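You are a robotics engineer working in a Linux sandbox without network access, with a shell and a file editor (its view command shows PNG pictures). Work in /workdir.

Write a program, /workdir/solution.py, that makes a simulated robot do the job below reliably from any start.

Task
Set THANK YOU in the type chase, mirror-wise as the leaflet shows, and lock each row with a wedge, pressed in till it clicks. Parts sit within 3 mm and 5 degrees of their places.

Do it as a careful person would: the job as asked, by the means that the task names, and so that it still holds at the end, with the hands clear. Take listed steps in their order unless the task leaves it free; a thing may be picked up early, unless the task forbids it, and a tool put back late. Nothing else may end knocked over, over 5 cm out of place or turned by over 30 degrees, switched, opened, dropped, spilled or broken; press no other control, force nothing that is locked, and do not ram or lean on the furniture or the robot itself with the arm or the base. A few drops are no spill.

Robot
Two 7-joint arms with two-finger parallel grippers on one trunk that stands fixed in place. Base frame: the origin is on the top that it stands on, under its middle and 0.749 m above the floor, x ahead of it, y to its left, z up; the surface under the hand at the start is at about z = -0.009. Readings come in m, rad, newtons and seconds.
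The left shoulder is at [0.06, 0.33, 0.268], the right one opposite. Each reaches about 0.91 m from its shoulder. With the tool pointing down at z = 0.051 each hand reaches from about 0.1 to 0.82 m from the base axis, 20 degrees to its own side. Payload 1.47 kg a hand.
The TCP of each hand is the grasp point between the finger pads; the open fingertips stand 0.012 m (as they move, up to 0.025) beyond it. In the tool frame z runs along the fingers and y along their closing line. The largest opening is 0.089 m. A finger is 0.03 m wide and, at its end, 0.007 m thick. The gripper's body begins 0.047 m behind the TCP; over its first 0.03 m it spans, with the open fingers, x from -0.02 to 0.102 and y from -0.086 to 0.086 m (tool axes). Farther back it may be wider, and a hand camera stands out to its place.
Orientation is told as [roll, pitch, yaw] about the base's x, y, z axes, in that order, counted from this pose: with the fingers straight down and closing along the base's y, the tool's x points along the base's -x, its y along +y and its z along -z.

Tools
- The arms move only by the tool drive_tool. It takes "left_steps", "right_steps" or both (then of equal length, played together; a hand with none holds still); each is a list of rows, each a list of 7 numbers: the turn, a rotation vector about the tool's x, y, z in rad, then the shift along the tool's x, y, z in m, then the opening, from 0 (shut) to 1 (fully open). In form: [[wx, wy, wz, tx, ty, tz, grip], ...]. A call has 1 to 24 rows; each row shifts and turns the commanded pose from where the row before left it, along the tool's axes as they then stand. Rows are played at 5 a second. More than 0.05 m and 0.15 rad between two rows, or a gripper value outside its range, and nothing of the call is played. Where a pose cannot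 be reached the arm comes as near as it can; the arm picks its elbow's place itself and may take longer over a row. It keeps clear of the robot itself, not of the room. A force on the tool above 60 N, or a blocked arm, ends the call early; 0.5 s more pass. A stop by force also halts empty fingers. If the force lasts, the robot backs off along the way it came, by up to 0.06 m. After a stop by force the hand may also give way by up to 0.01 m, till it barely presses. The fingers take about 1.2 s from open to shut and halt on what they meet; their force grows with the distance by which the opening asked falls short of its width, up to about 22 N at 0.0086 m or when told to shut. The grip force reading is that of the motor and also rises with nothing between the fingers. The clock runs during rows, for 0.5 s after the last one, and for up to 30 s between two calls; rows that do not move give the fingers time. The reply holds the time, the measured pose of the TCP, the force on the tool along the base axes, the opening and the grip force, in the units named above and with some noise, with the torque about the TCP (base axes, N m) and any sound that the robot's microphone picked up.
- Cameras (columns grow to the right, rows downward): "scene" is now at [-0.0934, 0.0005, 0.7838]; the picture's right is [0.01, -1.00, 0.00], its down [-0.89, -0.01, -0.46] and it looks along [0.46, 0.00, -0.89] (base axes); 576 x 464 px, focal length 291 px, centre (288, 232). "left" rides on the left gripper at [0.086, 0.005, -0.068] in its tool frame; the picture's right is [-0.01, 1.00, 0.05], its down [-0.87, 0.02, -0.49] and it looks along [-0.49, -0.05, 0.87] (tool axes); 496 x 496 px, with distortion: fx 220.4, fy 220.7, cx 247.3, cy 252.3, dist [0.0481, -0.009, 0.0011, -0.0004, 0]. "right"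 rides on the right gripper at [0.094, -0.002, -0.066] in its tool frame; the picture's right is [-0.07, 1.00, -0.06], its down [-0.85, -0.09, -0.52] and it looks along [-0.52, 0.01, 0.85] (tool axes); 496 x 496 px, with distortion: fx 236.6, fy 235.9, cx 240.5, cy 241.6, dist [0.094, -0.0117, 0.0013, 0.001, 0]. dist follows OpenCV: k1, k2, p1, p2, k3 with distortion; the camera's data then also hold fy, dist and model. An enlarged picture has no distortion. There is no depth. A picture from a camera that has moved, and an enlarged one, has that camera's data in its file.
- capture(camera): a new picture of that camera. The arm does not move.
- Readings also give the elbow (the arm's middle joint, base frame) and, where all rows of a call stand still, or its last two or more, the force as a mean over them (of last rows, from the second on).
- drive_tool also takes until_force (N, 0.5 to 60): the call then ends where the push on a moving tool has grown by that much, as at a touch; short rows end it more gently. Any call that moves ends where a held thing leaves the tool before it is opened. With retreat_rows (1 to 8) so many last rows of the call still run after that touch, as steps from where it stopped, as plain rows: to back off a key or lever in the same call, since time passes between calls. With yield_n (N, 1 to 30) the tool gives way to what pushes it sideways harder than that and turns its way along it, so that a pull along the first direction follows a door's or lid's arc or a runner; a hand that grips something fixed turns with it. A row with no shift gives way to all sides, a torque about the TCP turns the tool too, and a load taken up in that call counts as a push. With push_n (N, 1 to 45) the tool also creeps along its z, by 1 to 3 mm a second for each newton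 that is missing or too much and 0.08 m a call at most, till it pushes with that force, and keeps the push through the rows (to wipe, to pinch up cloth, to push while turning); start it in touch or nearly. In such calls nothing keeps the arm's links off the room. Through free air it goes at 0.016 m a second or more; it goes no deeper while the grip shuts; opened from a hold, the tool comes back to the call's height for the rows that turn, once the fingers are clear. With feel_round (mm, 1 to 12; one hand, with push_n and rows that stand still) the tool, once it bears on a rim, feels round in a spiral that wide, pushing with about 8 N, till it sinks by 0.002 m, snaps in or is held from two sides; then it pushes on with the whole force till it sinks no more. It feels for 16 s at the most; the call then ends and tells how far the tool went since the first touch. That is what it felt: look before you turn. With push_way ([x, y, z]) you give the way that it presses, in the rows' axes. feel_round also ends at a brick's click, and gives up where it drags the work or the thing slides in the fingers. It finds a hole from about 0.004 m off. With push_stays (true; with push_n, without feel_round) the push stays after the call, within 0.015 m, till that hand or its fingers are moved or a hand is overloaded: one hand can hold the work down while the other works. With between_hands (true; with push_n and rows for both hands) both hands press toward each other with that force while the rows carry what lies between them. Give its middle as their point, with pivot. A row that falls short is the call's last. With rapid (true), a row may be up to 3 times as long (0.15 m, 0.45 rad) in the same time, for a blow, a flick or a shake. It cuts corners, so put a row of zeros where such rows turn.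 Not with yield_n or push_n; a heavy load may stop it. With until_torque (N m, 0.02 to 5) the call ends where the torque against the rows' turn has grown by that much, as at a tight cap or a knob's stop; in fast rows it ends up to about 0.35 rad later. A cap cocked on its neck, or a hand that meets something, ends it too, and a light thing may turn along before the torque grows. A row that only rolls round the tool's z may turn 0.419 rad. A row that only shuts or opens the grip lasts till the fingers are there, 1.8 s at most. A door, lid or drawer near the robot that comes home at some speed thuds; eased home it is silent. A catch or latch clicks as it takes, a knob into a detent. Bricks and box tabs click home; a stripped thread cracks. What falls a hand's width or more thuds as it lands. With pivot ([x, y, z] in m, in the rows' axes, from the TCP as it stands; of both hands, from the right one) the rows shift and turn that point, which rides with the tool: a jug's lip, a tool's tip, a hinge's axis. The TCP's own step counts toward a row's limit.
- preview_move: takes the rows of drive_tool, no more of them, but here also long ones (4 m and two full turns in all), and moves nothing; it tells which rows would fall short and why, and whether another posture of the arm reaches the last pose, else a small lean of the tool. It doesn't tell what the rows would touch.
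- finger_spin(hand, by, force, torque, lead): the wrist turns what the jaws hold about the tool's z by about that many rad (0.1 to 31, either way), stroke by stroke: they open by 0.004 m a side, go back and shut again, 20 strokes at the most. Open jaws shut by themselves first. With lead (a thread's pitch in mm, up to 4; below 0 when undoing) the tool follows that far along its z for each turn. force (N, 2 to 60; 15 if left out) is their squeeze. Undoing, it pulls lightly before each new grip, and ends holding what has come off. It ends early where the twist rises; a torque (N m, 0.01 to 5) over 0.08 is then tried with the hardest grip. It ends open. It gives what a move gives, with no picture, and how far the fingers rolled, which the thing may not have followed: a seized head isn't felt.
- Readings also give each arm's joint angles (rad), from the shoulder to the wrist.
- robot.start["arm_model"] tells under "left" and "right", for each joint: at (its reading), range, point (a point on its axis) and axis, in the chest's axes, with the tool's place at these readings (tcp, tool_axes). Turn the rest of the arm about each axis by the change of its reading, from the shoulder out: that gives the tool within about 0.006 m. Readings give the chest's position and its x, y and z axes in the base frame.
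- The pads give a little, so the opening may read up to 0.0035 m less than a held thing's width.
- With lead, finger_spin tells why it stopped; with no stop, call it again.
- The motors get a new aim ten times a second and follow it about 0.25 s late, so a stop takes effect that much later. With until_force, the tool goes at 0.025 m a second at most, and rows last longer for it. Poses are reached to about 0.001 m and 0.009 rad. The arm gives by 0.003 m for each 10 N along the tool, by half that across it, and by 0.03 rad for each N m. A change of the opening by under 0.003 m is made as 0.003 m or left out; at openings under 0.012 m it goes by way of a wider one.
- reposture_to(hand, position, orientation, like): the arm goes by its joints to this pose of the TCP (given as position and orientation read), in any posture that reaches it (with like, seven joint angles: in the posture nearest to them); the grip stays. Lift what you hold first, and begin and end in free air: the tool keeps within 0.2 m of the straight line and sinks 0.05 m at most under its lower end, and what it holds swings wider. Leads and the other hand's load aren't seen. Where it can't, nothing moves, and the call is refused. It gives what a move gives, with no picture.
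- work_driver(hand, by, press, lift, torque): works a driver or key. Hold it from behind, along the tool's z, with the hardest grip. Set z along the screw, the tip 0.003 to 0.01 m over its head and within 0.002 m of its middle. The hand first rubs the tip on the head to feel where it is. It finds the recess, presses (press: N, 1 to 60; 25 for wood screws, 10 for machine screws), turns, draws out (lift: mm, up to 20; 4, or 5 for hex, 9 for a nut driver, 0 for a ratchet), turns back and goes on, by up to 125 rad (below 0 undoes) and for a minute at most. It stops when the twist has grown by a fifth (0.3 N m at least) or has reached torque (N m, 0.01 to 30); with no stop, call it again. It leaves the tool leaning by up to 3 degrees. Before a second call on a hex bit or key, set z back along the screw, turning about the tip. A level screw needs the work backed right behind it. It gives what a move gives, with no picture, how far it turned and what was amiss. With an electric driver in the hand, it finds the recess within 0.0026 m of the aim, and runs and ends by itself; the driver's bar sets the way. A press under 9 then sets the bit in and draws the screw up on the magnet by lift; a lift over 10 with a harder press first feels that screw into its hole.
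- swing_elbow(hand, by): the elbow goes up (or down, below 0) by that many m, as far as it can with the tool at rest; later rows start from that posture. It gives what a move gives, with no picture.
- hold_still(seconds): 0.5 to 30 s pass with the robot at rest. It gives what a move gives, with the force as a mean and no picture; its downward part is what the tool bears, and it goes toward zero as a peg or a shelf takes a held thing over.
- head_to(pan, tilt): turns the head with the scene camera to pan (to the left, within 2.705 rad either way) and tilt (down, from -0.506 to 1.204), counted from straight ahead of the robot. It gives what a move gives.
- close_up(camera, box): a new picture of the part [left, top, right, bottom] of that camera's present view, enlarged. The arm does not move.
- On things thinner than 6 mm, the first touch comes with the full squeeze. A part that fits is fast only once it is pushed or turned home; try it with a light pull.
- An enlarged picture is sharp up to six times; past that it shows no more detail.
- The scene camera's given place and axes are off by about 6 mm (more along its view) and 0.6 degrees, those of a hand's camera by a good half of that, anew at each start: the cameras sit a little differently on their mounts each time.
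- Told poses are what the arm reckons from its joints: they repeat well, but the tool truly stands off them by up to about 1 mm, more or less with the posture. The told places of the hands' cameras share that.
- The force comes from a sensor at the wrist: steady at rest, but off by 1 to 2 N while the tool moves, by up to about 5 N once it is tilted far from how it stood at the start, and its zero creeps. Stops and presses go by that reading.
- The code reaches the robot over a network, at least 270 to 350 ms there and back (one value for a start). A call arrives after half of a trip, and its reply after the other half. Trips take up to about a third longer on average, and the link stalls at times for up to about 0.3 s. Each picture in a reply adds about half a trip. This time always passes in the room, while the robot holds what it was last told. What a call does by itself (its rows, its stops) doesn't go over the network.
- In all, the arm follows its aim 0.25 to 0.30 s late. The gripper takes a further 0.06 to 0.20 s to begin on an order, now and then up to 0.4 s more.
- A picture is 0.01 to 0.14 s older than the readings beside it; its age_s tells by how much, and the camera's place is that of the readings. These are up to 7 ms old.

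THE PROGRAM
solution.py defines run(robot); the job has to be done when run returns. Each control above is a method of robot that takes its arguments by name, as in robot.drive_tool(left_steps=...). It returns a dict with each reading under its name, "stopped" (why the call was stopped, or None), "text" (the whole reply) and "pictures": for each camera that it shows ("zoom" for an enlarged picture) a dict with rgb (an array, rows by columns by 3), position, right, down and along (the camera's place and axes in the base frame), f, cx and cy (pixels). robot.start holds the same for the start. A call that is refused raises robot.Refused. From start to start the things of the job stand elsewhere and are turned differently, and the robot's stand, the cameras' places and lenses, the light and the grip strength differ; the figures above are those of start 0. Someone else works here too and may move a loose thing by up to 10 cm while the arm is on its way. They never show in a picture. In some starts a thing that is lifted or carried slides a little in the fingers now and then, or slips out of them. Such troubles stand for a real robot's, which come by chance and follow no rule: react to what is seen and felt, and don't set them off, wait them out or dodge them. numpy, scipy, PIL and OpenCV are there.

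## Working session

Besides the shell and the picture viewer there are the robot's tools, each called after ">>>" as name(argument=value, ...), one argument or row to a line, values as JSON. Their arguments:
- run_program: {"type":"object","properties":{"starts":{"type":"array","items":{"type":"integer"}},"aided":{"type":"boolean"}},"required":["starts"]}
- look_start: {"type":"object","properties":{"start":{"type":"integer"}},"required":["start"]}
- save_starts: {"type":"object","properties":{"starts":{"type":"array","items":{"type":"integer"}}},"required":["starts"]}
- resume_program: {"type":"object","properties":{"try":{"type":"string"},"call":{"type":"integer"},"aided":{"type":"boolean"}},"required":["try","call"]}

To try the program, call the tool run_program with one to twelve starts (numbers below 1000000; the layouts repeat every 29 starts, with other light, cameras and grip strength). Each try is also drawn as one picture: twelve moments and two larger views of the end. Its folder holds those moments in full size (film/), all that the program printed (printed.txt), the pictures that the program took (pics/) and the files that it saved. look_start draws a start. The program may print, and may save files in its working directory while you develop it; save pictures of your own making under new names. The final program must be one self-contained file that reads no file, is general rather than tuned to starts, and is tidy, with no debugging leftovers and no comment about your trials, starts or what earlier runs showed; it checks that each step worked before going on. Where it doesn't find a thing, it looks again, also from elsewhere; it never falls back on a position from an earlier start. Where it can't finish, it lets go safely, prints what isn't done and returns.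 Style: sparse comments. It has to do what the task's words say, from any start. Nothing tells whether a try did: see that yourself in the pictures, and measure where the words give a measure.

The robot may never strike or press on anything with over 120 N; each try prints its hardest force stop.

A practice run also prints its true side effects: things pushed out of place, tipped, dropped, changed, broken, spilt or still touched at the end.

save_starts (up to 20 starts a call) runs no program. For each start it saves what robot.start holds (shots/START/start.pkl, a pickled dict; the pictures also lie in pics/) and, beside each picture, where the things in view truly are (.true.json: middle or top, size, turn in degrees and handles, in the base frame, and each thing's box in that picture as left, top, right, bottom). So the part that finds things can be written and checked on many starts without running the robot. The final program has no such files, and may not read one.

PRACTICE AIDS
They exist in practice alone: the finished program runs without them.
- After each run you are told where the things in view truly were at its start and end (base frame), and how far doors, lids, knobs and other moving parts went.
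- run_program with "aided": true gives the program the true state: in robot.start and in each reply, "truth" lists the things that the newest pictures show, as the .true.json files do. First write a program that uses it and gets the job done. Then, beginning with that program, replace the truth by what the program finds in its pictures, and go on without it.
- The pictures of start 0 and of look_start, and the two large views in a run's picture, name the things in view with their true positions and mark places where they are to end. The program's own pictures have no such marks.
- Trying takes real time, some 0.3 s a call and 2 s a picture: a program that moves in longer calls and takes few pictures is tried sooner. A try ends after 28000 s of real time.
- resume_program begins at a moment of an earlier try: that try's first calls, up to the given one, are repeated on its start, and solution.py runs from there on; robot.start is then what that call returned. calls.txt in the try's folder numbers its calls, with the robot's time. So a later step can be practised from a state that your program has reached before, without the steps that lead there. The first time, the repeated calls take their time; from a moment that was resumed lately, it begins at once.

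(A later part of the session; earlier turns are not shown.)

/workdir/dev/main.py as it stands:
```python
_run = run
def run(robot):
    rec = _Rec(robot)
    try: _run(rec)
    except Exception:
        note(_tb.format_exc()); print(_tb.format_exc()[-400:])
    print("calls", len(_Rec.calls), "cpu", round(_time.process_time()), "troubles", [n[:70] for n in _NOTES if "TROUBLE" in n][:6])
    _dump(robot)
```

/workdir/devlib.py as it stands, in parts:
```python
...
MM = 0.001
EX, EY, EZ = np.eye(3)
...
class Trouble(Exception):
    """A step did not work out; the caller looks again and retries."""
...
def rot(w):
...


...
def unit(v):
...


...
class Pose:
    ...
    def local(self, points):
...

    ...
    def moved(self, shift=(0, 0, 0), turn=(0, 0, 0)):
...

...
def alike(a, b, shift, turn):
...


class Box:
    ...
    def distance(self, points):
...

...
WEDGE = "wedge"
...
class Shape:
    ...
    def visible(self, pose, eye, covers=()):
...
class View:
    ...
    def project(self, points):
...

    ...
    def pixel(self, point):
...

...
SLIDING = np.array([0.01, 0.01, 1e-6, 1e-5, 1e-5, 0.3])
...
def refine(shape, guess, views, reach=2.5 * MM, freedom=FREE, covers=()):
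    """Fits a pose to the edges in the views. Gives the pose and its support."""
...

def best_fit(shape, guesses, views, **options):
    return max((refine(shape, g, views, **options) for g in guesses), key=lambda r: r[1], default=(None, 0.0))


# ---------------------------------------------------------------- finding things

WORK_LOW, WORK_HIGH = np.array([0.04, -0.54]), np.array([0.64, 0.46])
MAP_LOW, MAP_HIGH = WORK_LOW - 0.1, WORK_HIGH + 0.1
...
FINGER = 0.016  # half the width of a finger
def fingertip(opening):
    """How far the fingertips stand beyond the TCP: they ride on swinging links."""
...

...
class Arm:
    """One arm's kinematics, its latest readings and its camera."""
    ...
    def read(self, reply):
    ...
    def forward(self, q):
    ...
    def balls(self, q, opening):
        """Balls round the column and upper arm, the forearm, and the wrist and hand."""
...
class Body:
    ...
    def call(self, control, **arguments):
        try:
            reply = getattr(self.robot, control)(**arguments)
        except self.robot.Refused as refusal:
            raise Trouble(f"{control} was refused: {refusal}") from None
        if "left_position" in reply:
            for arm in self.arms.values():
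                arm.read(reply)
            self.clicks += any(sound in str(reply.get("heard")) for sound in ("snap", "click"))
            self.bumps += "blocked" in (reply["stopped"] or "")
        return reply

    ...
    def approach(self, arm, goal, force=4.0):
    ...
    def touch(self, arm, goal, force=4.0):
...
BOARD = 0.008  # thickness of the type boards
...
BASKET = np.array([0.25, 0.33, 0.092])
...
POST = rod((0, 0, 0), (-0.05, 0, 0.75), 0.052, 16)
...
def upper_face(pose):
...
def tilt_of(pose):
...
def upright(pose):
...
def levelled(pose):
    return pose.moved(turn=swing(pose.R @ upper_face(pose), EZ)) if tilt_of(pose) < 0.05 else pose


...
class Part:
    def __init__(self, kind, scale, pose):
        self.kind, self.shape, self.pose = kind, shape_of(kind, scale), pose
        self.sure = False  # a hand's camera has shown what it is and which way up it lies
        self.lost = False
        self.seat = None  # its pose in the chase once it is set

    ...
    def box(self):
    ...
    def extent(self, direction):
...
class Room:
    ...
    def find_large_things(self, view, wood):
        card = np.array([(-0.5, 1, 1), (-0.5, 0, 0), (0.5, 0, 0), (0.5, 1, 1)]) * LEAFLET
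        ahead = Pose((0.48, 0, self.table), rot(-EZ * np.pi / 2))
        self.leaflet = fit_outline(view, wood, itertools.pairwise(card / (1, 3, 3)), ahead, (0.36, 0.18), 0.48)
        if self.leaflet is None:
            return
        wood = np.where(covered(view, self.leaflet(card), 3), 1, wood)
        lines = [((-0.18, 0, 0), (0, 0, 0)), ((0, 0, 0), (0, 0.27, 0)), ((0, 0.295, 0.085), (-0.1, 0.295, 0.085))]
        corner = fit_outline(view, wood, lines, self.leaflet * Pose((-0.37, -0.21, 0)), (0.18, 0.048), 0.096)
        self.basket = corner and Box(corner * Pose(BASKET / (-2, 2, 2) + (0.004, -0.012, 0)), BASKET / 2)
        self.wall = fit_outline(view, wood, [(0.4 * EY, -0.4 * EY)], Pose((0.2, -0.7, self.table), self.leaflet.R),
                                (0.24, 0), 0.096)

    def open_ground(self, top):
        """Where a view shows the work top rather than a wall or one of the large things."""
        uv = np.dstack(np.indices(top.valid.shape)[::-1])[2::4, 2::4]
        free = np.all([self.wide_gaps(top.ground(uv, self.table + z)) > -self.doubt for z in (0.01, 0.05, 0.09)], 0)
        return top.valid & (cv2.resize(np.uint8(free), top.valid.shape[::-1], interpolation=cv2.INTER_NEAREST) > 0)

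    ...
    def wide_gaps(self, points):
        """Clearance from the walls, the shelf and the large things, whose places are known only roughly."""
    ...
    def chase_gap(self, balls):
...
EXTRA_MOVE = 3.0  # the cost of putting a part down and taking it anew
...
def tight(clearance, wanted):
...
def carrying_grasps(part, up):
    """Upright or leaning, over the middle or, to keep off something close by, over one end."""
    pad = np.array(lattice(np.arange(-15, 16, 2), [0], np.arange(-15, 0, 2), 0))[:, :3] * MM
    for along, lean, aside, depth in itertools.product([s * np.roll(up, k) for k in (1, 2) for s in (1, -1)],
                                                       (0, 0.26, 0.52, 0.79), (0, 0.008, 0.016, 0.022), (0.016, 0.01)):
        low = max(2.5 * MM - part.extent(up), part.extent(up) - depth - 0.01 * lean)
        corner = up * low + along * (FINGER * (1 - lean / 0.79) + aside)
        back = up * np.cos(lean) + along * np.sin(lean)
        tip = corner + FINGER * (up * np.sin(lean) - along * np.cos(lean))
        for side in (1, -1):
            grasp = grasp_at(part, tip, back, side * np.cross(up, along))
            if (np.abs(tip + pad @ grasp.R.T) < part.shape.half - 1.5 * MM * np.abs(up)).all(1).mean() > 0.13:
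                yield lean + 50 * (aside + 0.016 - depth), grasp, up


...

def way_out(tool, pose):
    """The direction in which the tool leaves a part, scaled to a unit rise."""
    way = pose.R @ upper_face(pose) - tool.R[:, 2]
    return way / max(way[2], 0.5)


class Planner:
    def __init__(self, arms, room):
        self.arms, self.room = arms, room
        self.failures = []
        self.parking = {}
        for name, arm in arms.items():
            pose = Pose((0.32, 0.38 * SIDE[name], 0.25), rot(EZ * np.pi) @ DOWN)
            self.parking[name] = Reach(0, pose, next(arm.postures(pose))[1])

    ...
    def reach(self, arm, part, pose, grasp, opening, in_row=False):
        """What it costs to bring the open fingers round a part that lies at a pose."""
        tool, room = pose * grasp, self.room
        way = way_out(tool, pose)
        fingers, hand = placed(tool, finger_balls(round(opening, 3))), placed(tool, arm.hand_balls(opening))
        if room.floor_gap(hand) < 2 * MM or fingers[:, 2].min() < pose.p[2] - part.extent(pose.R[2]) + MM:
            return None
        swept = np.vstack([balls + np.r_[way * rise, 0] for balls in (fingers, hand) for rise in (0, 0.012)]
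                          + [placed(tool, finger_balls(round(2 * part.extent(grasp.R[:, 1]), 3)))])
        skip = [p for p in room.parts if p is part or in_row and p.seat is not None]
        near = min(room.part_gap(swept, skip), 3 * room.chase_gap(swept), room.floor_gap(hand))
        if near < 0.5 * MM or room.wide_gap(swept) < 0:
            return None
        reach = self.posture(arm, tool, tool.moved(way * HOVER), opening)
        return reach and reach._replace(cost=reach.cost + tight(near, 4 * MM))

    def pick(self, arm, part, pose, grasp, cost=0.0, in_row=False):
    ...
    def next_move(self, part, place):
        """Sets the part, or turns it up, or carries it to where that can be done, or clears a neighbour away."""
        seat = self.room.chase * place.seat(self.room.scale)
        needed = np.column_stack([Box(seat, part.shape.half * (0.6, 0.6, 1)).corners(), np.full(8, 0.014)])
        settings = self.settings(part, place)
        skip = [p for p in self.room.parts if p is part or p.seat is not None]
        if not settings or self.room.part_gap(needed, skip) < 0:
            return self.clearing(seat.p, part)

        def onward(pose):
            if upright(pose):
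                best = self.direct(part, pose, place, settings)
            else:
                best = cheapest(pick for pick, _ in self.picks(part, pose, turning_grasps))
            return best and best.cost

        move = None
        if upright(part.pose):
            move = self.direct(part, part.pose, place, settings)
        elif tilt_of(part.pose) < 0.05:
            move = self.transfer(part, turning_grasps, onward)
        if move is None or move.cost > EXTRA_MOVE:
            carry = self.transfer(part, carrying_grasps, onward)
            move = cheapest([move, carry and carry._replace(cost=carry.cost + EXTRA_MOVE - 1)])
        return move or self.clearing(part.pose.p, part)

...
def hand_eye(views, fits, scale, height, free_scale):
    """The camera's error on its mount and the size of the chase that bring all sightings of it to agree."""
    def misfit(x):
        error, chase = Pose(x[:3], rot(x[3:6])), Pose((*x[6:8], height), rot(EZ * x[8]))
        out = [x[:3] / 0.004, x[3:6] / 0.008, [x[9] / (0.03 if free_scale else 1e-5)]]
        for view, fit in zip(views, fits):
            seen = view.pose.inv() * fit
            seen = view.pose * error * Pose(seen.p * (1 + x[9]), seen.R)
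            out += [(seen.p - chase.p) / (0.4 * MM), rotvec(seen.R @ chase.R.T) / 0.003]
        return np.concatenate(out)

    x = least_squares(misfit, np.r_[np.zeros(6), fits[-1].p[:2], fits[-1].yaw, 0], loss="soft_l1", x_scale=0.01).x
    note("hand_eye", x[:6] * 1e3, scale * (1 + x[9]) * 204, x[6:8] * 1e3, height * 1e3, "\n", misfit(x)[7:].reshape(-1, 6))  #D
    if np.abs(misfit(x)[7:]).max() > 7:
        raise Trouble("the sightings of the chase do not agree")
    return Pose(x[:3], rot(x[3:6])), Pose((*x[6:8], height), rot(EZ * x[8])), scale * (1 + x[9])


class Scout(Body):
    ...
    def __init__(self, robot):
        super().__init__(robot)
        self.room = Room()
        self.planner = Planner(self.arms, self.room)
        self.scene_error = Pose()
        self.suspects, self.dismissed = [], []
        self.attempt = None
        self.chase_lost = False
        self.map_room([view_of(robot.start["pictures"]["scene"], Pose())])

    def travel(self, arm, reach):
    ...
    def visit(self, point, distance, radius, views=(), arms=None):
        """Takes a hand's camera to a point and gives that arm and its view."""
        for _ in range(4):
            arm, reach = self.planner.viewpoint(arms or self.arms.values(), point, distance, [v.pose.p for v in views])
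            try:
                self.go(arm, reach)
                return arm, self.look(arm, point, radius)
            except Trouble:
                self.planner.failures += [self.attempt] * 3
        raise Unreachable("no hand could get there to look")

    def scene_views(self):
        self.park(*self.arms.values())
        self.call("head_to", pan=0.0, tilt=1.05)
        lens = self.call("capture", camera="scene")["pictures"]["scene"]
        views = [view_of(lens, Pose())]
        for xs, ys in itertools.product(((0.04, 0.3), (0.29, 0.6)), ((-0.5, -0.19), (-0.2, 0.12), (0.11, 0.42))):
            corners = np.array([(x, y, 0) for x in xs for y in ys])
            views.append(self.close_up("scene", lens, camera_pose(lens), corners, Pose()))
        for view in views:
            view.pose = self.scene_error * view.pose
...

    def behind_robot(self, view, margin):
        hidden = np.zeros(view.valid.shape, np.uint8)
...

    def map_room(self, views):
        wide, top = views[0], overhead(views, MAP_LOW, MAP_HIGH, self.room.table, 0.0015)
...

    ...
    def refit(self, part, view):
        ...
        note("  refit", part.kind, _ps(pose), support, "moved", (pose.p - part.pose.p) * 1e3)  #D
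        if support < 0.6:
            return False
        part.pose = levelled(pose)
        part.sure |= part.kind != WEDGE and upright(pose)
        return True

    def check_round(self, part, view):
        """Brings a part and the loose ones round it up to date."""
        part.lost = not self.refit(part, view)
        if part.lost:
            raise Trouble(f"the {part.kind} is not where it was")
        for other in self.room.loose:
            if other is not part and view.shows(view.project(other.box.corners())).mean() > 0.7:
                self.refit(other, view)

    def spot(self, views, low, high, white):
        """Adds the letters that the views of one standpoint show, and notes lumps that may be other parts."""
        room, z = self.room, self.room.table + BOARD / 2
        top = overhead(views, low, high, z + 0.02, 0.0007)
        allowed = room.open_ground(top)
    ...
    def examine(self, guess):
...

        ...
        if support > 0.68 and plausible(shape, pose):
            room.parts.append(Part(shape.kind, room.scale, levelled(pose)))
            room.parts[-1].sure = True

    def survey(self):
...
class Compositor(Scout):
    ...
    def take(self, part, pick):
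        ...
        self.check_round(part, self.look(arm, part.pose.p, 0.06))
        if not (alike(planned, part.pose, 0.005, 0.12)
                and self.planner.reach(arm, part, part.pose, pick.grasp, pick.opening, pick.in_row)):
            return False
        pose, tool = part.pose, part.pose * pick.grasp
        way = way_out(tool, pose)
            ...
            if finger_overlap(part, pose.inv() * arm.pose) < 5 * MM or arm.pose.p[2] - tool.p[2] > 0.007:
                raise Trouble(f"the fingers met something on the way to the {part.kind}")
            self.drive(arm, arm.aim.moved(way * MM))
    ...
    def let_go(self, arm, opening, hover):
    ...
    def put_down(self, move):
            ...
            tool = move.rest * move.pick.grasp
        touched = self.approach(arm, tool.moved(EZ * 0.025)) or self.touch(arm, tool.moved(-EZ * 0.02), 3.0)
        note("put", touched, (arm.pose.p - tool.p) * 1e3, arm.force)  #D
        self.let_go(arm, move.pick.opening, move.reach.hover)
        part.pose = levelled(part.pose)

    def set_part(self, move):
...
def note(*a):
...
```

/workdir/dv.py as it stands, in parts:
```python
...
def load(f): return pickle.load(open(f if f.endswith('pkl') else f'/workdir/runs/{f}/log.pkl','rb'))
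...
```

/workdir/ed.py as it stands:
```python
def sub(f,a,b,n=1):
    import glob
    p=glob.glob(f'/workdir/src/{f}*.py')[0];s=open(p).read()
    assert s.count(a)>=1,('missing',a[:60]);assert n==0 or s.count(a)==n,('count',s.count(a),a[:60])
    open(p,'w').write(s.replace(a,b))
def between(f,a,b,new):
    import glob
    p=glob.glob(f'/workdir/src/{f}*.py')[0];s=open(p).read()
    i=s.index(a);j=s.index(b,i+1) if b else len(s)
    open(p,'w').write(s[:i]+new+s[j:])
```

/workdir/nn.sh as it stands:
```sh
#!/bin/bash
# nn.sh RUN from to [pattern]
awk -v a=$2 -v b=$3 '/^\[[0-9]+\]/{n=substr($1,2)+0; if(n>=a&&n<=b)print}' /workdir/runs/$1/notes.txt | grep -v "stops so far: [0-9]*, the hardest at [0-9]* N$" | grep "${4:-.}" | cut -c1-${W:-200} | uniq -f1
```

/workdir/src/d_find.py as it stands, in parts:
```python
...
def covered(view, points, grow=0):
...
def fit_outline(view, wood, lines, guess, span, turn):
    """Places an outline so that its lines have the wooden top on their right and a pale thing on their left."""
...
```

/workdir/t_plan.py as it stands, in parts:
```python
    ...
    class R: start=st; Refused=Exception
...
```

View /workdir/v1.png

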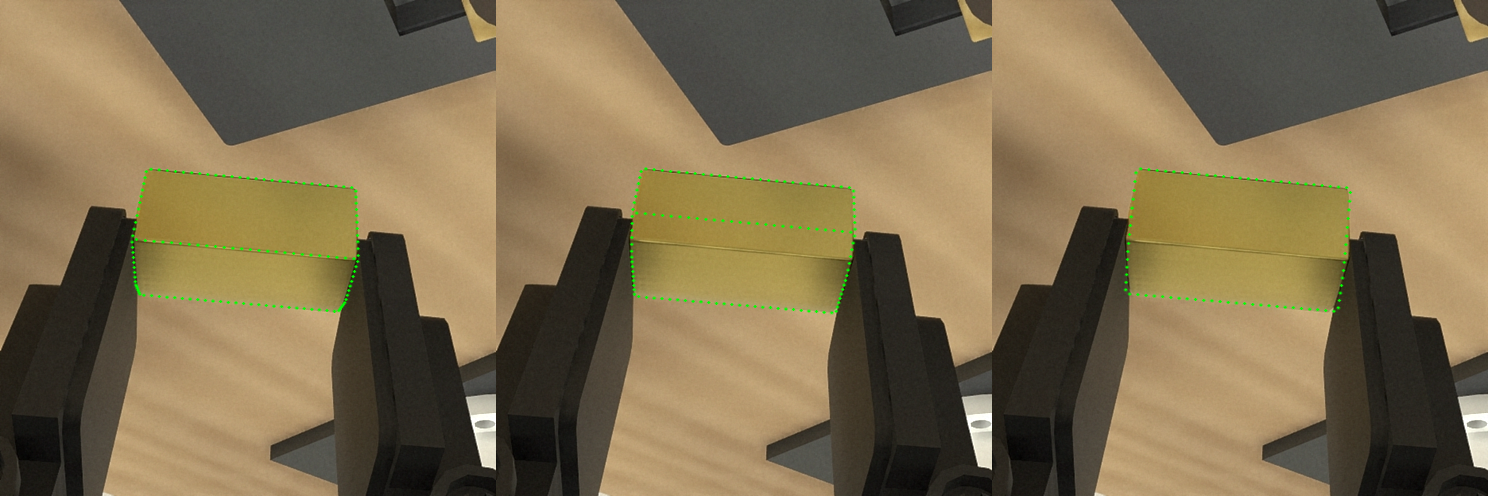

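```bash
cd /workdir && cat > e2.py <<'E'
from ed import *
between('c',"def best_fit",None,'''def best_fit(shape, guesses, views, **options):
    """Of fits that are borne out about equally, the one that explains more edges wins."""
    def merit(fit):
        return fit[1] * sum(shape.visible(fit[0], view.pose.p).sum() for view in views) ** 0.35

    return max((refine(shape, guess, views, **options) for guess in guesses), key=merit, default=(None, 0.0))
''')
# mask of the robot as it stood in the picture
between('h',"    def behind_robot","    def map_room",'''    def robot_balls(self):
        return np.vstack([POST[:3]] + [b for arm in self.arms.values() for b in arm.balls(arm.q, arm.width)])

    def behind_robot(self, view, margin):
        hidden = np.zeros(view.valid.shape, np.uint8)
        for ball in self.pictured:
            if view.pose.local(ball[:3])[2] > 0.22:
                centre = view.project(ball[:3]).astype(int).tolist()
                cv2.circle(hidden, centre, int((ball[3] + margin) / view.pixel(ball[:3])), 1, -1)
        return hidden > 0

''')
sub('h','''        self.chase_lost = False
        self.map_room''','''        self.chase_lost = False
        self.pictured = self.robot_balls()
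        self.map_room''')
sub('h','''        lens = self.call("capture", camera="scene")["pictures"]["scene"]
''','''        lens, self.pictured = self.call("capture", camera="scene")["pictures"]["scene"], self.robot_balls()
''')
between('f',"        self.leaflet = fit_outline","    def open_ground",'''        lines = itertools.pairwise(card / (1, 3, 3))
        self.leaflet = fit_outline(view, wood, lines, ahead, (0.36, 0.18), 0.48) or self.leaflet
        if self.leaflet is None:
            return
        wood = np.where(covered(view, self.leaflet(card), 3), 1, wood)
        lines = [((-0.18, 0, 0), (0, 0, 0)), ((0, 0, 0), (0, 0.27, 0)), ((0, 0.295, 0.085), (-0.1, 0.295, 0.085))]
        if corner := fit_outline(view, wood, lines, self.leaflet * Pose((-0.37, -0.21, 0)), (0.18, 0.048), 0.096):
            self.basket = Box(corner * Pose(BASKET / (-2, 2, 2) + (0.004, -0.012, 0)), BASKET / 2)
        beside = Pose((0.2, -0.7, self.table), self.leaflet.R)
        self.wall = fit_outline(view, wood, [(0.4 * EY, -0.4 * EY)], beside, (0.24, 0), 0.096) or self.wall

''')
sub('e','''            self.bumps += "blocked" in (reply["stopped"] or "")
''','''            self.bumps += any(sign in (reply["stopped"] or "") for sign in ("blocked", "passed its limit"))
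''')
sub('h','''        for _ in range(4):
            arm, reach = self.planner.viewpoint''','''        bumps = self.bumps
        for _ in range(4):
            arm, reach = self.planner.viewpoint''')
sub('h','''                self.planner.failures += [self.attempt] * 3
''','''                self.planner.failures += [self.attempt] * 3
                if self.bumps > bumps:
                    raise
''')
# hand-eye
sub('h','''    x = least_squares(misfit, np.r_[np.zeros(6), fits[-1].p[:2], fits[-1].yaw, 0], loss="soft_l1", x_scale=0.01).x
''','''    x = np.r_[np.zeros(6), fits[-1].p[:2], fits[-1].yaw, 0]
    for loss in ("soft_l1", "cauchy"):
        x = least_squares(misfit, x, loss=loss, f_scale=1.5, x_scale=0.01).x
''')
sub('h',"if np.abs(misfit(x)[7:]).max() > 7:","if (np.abs(misfit(x)[7:]).reshape(-1, 6).max(1) > 5).sum() > 1:")
# parts
sub('f','''        self.lost = False
''','''        self.examined = self.lost = False
        self.carries = 0
''')
between('h',"        if support < 0.6:\n            return False","    def check_round",'''        if support < 0.6:
            return False
        part.pose = self.settled(part.shape, pose, [view], covers)
        plain = part.examined or support > 0.74 and tilt_of(pose) < 0.1
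        part.sure = part.kind != WEDGE and upright(pose) or part.sure and plain
        return True

    def settled(self, shape, pose, views, covers):
        """Pictures tell height poorly: a part that seems to lie flat on a known surface is taken to do so."""
        room, pose = self.room, levelled(pose)
        on_chase = room.chase_gap(np.r_[pose.p[:2], room.chase.p[2] - MM, 0][None]) < 0
        tops = [room.chase.p[2]] if on_chase else [room.table, room.table + BOARD]
        rise = min((top + np.abs(pose.R[2]) @ shape.half - pose.p[2] for top in tops), key=abs)
        if tilt_of(pose) > 0.01 or abs(rise) > 3 * MM:
            return pose
        ray = np.mean([unit(view.pose.p - pose.p) for view in views], 0)
        return refine(shape, pose.moved(ray * rise / ray[2]), views, 1.5 * MM, SLIDING, covers)[0]

''')
sub('h','''            room.parts.append(Part(shape.kind, room.scale, levelled(pose)))
            room.parts[-1].sure = True
''','''            part = Part(shape.kind, room.scale, self.settled(shape, pose, views, covers))
            part.sure = part.examined = True
            room.parts.append(part)
''')
between('i',"        if not (alike(planned","        pose, tool = part.pose",'''        if not (part.sure and alike(planned, part.pose, 0.005, 0.12)):
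            return False
        if not self.planner.reach(arm, part, part.pose, pick.grasp, pick.opening, pick.in_row):
            self.planner.failures.append(self.attempt)
            return False
''')
sub('i','''                raise Trouble(f"the fingers met something on''','''                self.planner.felt.append(under_fingers(arm.pose, pick.opening))
                raise Trouble(f"the fingers met something on''')
sub('g','''def way_out(''','''def under_fingers(tool, opening):
    """Where something may lie that has stopped the fingers on their way down."""
    lowest = min((tool((x, 0, fingertip(opening))) for x in (-FINGER, FINGER)), key=lambda point: point[2])
    middle = Pose(lowest, rot(EZ * np.arctan2(-tool.R[0, 1], tool.R[1, 1])))
    return [Box(middle * Pose((0, side * (opening / 2 + 0.004), -0.01)), (0.04, 0.005, 0.0102)) for side in (1, -1)]


def way_out(''')
sub('g',"        self.failures = []\n","        self.failures, self.felt = [], []\n")
sub('g','''        return reach and reach._replace(cost=reach.cost + tight(near, 4 * MM))''',
'''        felt = sum(any(box.distance(fingers[:, :3]).min() < 0 for box in boxes) for boxes in self.felt)
        return reach and reach._replace(cost=reach.cost + tight(near, 4 * MM) + 4 * felt)''')
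sub('g','''                                                       (0, 0.26, 0.52, 0.79), (0, 0.008, 0.016, 0.022), (0.016, 0.01)):
        low = max(2.5 * MM - part.extent(up), part.extent(up) - depth - 0.01 * lean)''',
'''                                                       (0, 0.26, 0.52, 0.79), (0, 0.008, 0.016, 0.022),
                                                       (0.016, 0.01, 0.005)):
        low = max(2.5 * MM - part.extent(up), part.extent(up) - depth - 0.01 * lean)''')
sub('g',"yield lean + 50 * (aside + 0.016 - depth), grasp, up","yield lean + 50 * aside + 0.008 / depth - 0.5, grasp, up")
sub('g',"carry.cost + EXTRA_MOVE - 1)])","carry.cost + EXTRA_MOVE - 1 + 2 * part.carries)])")
sub('i','''        self.let_go(arm, move.pick.opening, move.reach.hover)
        part.pose = levelled(part.pose)
''','''        turned = upper_face(self.origin.rest) @ upper_face(move.rest) < 1
        part.carries, part.examined = 0 if turned else part.carries + 1, False
        part.pose = Pose((*part.pose.p[:2], move.rest.p[2]), move.rest.R)
        self.let_go(arm, move.pick.opening, move.reach.hover)
''')
sub('i','''        touched = self.approach(arm, tool.moved(EZ * 0.025)) or self.touch(arm, tool.moved(-EZ * 0.02), 3.0)
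        note("put", touched,''','''        if not self.approach(arm, tool.moved(EZ * 0.025)):
            self.touch(arm, tool.moved(-EZ * 0.02), 3.0)
        note("put",''')
E
python3 e2.py; grep -n "def find_chase" -A3 src/d_find.py | head -1; W=190 ./nn.sh 015_start13 205 420 | grep  "MOVE\|TROUBLE\|stopped\|refit wedge" | head -40
```

```text
36:def find_chase(top, white, z, scales):
[209] MOVE wedge right put 2.69 pick 0.22 lean 27.49 -> [ 263.91 -139.56   15.6 ] y-179.9 t90.0
[213]   refit wedge [ 300.53 -226.89    5.66] y-168.2 t93.7 0.94 moved [ 1.94 -2.19  0.15]
[224] MOVE wedge left put 2.89 pick 1.87 lean 60.16 -> [ 263.91 -139.56   18.61] y150.1 t0.0
[227] reposture_to 431.30 the left wrist leant on something, up to 26 N | stopped (left hand): the arm was blocked; the commanded pose is now the measured one
[227] TROUBLE the left arm did not arrive: stopped (left hand): the arm was blocked; the commanded pose is now the measured one
[227] MOVE wedge right put 2.87 pick 0.24 lean 0.00 -> [ 263.91 -139.56   15.6 ] y150.1 t90.0
[231]   refit wedge [ 264.   -138.37   15.75] y179.8 t91.1 0.92 moved [-0.31  1.34  1.25]
[242] MOVE wedge right put 2.80 pick 0.20 lean 0.00 -> [ 263.91 -139.56   15.6 ] y150.1 t90.0
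[244]   refit wedge [ 264.19 -138.15   15.73] y149.9 t91.4 0.92 moved [-0.62  1.1   1.21]
[254] MOVE wedge right put 3.09 pick 0.49 lean 0.00 -> [ 263.91 -139.56   15.6 ] y150.1 t90.0
[256]   refit wedge [ 263.77 -138.25   15.66] y149.9 t91.3 0.91 moved [-0.29  0.36  1.64]
[266] MOVE wedge right put 2.87 pick 0.27 lean 0.00 -> [ 263.91 -139.56   15.6 ] y150.1 t90.0
[268]   refit wedge [ 263.97 -138.29   15.23] y149.9 t91.2 0.92 moved [0.   0.96 0.99]
[278] MOVE wedge right put 2.86 pick 0.26 lean 0.00 -> [ 263.91 -139.56   15.6 ] y150.1 t90.0
[280]   refit wedge [ 264.29 -138.79   15.52] y150.1 t91.4 0.92 moved [ 0.3  -0.07  1.28]
[290] MOVE wedge right put 2.42 pick 1.41 lean 60.16 -> [ 263.91 -139.56   18.61] y150.1 t0.0
[293]   refit wedge [ 264.   -136.66   12.29] y150.2 t90.0 0.95 moved [-0.47  2.16 -2.45]
[293] MOVE wedge right put 3.69 pick 1.19 lean 0.00 -> [ 263.91 -139.56   15.6 ] y150.1 t90.0
[296]   refit wedge [ 264.5  -137.61   15.53] y149.8 t90.5 0.91 moved [ 0.5  -0.95  3.24]
[307] MOVE wedge right put 2.80 pick 0.26 lean 0.00 -> [ 263.91 -139.56   15.6 ] y150.1 t90.0
[310]   refit wedge [ 263.08 -137.84   15.62] y150.0 t91.6 0.92 moved [-1.22  1.08  1.17]
[320] MOVE wedge right put 2.99 pick 1.98 lean 60.16 -> [ 263.91 -139.56   18.61] y150.1 t0.0
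[323]   refit wedge [ 263.84 -137.25   12.16] y150.3 t89.9 0.95 moved [-0.52  2.08 -2.37]
[323] MOVE wedge right put 4.00 pick 1.50 lean 0.00 -> [ 263.91 -139.56   15.6 ] y150.1 t90.0
[326]   refit wedge [ 264.67 -138.46   15.25] y150.0 t90.5 0.92 moved [ 0.83 -1.21  3.09]
[336] MOVE wedge right put 2.80 pick 0.26 lean 0.00 -> [ 263.91 -139.56   15.6 ] y150.1 t90.0
[339]   refit wedge [ 263.33 -138.53   15.99] y150.1 t91.5 0.92 moved [-1.09  0.16  1.58]
[349] MOVE wedge right put 2.97 pick 1.96 lean 60.16 -> [ 263.91 -139.56   18.61] y150.1 t0.0
[352]   refit wedge [ 263.67 -137.17   12.13] y150.4 t89.9 0.95 moved [-0.51  1.91 -2.41]
[352] MOVE wedge right put 4.07 pick 1.57 lean 0.00 -> [ 263.91 -139.56   15.6 ] y150.1 t90.0
[355]   refit wedge [ 264.58 -138.26   15.25] y150.2 t90.6 0.91 moved [ 0.9  -1.09  3.12]
[365] MOVE wedge right put 2.80 pick 0.26 lean 0.00 -> [ 263.91 -139.56   15.6 ] y150.1 t90.0
[368]   refit wedge [ 263.31 -137.99   15.41] y150.0 t91.4 0.92 moved [-0.73  0.92  0.99]
[378] MOVE wedge right put 2.68 pick 1.67 lean 60.16 -> [ 263.91 -139.56   18.61] y150.1 t0.0
[381]   refit wedge [ 263.22 -137.49   12.31] y150.5 t90.0 0.95 moved [-0.79  1.81 -2.33]
[381] MOVE wedge right put 3.65 pick 1.15 lean 0.00 -> [ 263.91 -139.56   15.6 ] y150.1 t90.0
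[384]   refit wedge [ 263.92 -138.65   15.44] y150.0 t90.5 0.91 moved [ 0.7  -1.16  3.12]
[394] MOVE wedge right put 2.83 pick 0.29 lean 0.00 -> [ 263.91 -139.56   15.6 ] y150.1 t90.0
[397]   refit wedge [ 263.35 -138.71   15.7 ] y149.9 t91.4 0.92 moved [-0.92  0.63  1.39]
[407] MOVE wedge right put 2.90 pick 1.89 lean 60.16 -> [ 263.91 -139.56   18.61] y150.1 t0.0
```

```bash
cd /workdir && cat > e2.py <<'E'
from ed import *
sub('h',"self.settled(part.shape, pose, [view], covers)","self.settled(part.shape, pose, (pose.p[2] + part.pose.p[2]) / 2, [view], covers)")
sub('h',"self.settled(shape, pose, views, covers)","self.settled(shape, pose, pose.p[2], views, covers)")
sub('h',"def settled(self, shape, pose, views, covers)","def settled(self, shape, pose, height, views, covers)")
sub('h','''        rise = min((top + np.abs(pose.R[2]) @ shape.half - pose.p[2] for top in tops), key=abs)
        if tilt_of(pose) > 0.01 or abs(rise) > 3 * MM:''','''        rise = min((top + np.abs(pose.R[2]) @ shape.half for top in tops), key=lambda z: abs(z - height)) - pose.p[2]
        if tilt_of(pose) > 0.01 or abs(rise) > 5 * MM:''')
sub('f',"if tilt_of(pose) < 0.05 else pose","if tilt_of(pose) < 0.08 else pose")
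E
python3 e2.py; python3 t_plan.py 8 20; python3 replay.py 015_start13 60 3 | cut -c1-200;  python3 replay.py 015_start2 46 8 | cut -c1-200; W=190 ./nn.sh 015_start9 375 400 | grep -v "options\|letter\|outline"; grep -h "entry\|slid\|pushed\|press" runs/015*/notes.txt | awk '$2=="entry" && $3!=0' | wc -l; grep -h "entry" runs/015*/notes.txt | wc -l;  ./build.sh dev/log.py dev/main.py
```

```text
8: T(r0) H(r2) A(r2) N(l0) K(l0) w(l3/15)(l1/60)(l1) Y(l7/28 12)(l1) O(r4/30)(l1 12) U(l0) w(r3/30)(l1/60 12)(l1 12) 13s
20: T(r3/0)(l0) H(r0) A(r5/30)(r0) N(l0) K(l0) w(l2/53 22)(l0) Y(l0) O(l0) U(r0) w(l3/15 12)(l1/60)(r0) 19s
diverged at 50: reposture_to vs recorded close_up
[48]   letter Y [ 368.91 -291.83   12.51] y47.8 t0.2
[48]   letter O [271.93 218.52  12.94] y-56.5 t0.7
[48]   lump wedge [ 303.12 -224.77    5.77] y12.9 t95.9 0.96
diverged at 45: reposture_to vs recorded head_to
[44]   letter A [ 255.97 -248.17   11.02] y-140.1 t0.8
[44]   letter U [ 373.8  -314.56   10.94] y30.0 t1.6
[44]   letter Y [429.69 166.3   11.12] y-6.3 t0.5
[44]   letter N [ 274.42 -185.9    10.98] y64.2 t0.7
[44]   letter K [295.84 285.66  11.07] y-101.3 t0.4
[44]   letter O [372.99 225.7   11.11] y20.5 t1.1
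[44]   letter H [400.75 281.68  11.06] y-53.1 t0.8
[44]   lump wedge [ 335.75 -187.03    4.75] y-92.4 t89.5 0.96
[377] slid [-1.49 -0.08 -0.27] [-2.59  0.28 -0.1 ]
[380] chase [285.55 -12.47   9.33] y-88.2 t0.0 0.93
[380] check U 1 [-0.1  -0.18  0.  ] [0.   0.   0.35] 0.90
[382] chase [285.43 -12.6    9.57] y-88.2 t0.0 0.91
[382] check Y 1 [-0.19 -0.5   0.  ] [-0.   -0.    0.03] 0.87
[382] check O 1 [-0.05 -0.47  0.  ] [-0.   -0.    0.03] 0.89
[382] check U 1 [-0.13 -0.24  0.  ] [ 0.   -0.    0.52] 0.89
[382] MOVE wedge left put 1.71 pick 1.30 lean 53.29 -> [247.09  62.02  19.05] y61.8 t0.0
[385]   refit wedge [339.62 152.71   8.05] y35.2 t88.2 0.90 moved [-1.18  2.01  0.62]
[386] drive_tool 697.10 the left wrist leant on something, up to 9 N
[387] drive_tool 699.30 the left wrist leant on something, up to 17 N | stopped in row 7 (left hand): the arm was blocked; the commanded pose is now the measured one
[387] early touch [ 7.2   3.64 14.38] [-2.  -1.7 -1.2]
[387] TROUBLE the fingers met something on the way to the wedge
[388] drive_tool 701.60 the left wrist leant on something, up to 8 N
[388] MOVE wedge left put 2.85 pick 2.34 lean 34.38 -> [247.09  62.02  19.05] y-148.2 t0.0
[391]   refit wedge [339.44 152.76   8.93] y35.3 t89.9 0.91 moved [-0.18  0.04  0.87]
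[394] gripped 32.30 32.20 [-1.2 -1.7 -0.2] [ 0.39  0.1  -0.38]
[398] held [-1.47 -0.36  1.37] -0.00 0.87
[400] put True [-0.06 -0.31 -2.2 ] [-2.2 -1.4 -1.2]
10
106
```

```bash
cd /workdir && W=190 ./nn.sh 015_start9 0 390 outline | tail -6; python3 cc.py 015_start9 384-387 q @wedge| cut -c1-200; cat > t8.py <<'E'
from replay import *
d,n,name=sys.argv[1],int(sys.argv[2]),sys.argv[3]
st,calls=pickle.load(open(f'runs/{d}/calls.pkl','rb'))
a=Arm(name,st);a.read(calls[n-1][2]);T={}
for r in [st]+[c[2] for c in calls[:n]]:
    if isinstance(r,dict): T.update({t['name']:t for t in r.get('truth',[])})
print(a.forward(a.q)[1])
B=np.vstack(a.balls(a.q,a.width))
for k in ('type leaflet','shirt basket'):
    t=T[k];P=Pose(t['centre'],rot(EZ*np.radians(t['yaw'])));g=Box(P,np.array(t['size'])/2).distance(B[:,:3])-B[:,3]
    print(k,t['centre'],g.min(),B[g.argmin()],g.argmin(),len(B))
    if k=='type leaflet':
        room=Room();room.doubt=0;room.leaflet=Pose([*t['centre'][:2],t['foot_top_z'][0]],P.R)*Pose((0,-.0965,0));g=room.wide_gaps(B[:,:3])-B[:,3];print(g.min(),g.argmin(),room.leaflet.p*1e3,room.leaflet.local(B[g.argmin(),:3])*1e3)
E
python3 t8.py 015_start9 387 left;  python3 t8.py 015_start13 227 left
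```

```text
[12] outline [478.84 156.81 -11.01] y-79.7 t0.0 0.43
[12] outline [210.88 356.02 -11.01] y-78.1 t0.0 0.28
[12] outline [ 188.74 -639.03  -11.01] y-77.9 t0.0 0.20
[43] outline [526.21 161.09  -5.94] y-69.8 t0.0 0.20
[43] outline [282.52 320.46  -5.94] y-66.2 t0.0 0.17
[43] outline [ 114.7  -470.35   -5.94] y-66.2 t0.0 0.08
384 repos left [0.383 0.18  0.09 ] like [ 0.08  0.41  0.    2.07  0.54  1.48 -2.74] -> [383.  180.6  89.8] q [ 0.11  0.41 -0.03  2.07  0.55  1.49 -2.75]
385 close left  [([0.338, 0.153, 0.009], -111.0, 90), ([0.309, 0.059, 0.009], 92.0, 0)]
386 drive left 8 rows [-17.2   2.5  34.5] g43 f4.0 -> [367.5 172.1  56.1] q [ 0.12  0.45 -0.01  2.13  0.57  1.39 -2.78]
387 drive left 12 rows [-12.6   0.   25.1] g43 f4.0 -> [364.2 168.6  44.8] q [ 0.12  0.47 -0.    2.14  0.58  1.36 -2.79] STOP
[[0.06 0.33 0.27]
 [0.06 0.33 0.27]
 [0.19 0.31 0.53]
 [0.24 0.31 0.51]
 [0.48 0.28 0.25]
 [0.48 0.28 0.25]
 [0.46 0.24 0.13]]
type leaflet [0.582, 0.169, 0.127] -0.10741166999894217 [0.53 0.28 0.19 0.04] 72 74
0.0013881347295714094 72 [487.27 150.59  -6.  ] [-123.02   65.42  200.09]
shirt basket [0.339, 0.493, 0.039] 0.08523306986000775 [0.07 0.33 0.   0.06] 0 74
[[ 0.06  0.33  0.27]
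 [ 0.06  0.33  0.27]
 [ 0.24  0.19  0.45]
 [ 0.26  0.17  0.41]
 [ 0.52 -0.06  0.33]
 [ 0.52 -0.06  0.33]
 [ 0.48 -0.11  0.22]]
type leaflet [0.559, -0.247, 0.126] -0.07486007977872602 [ 0.47 -0.1   0.22  0.04] 45 74
-0.004107594462698809 72 [ 464.27 -265.41   -8.  ] [-138.08  122.85  288.57]
shirt basket [0.33, 0.363, 0.033] 0.046984922622122144 [0.07 0.33 0.   0.06] 0 74
```

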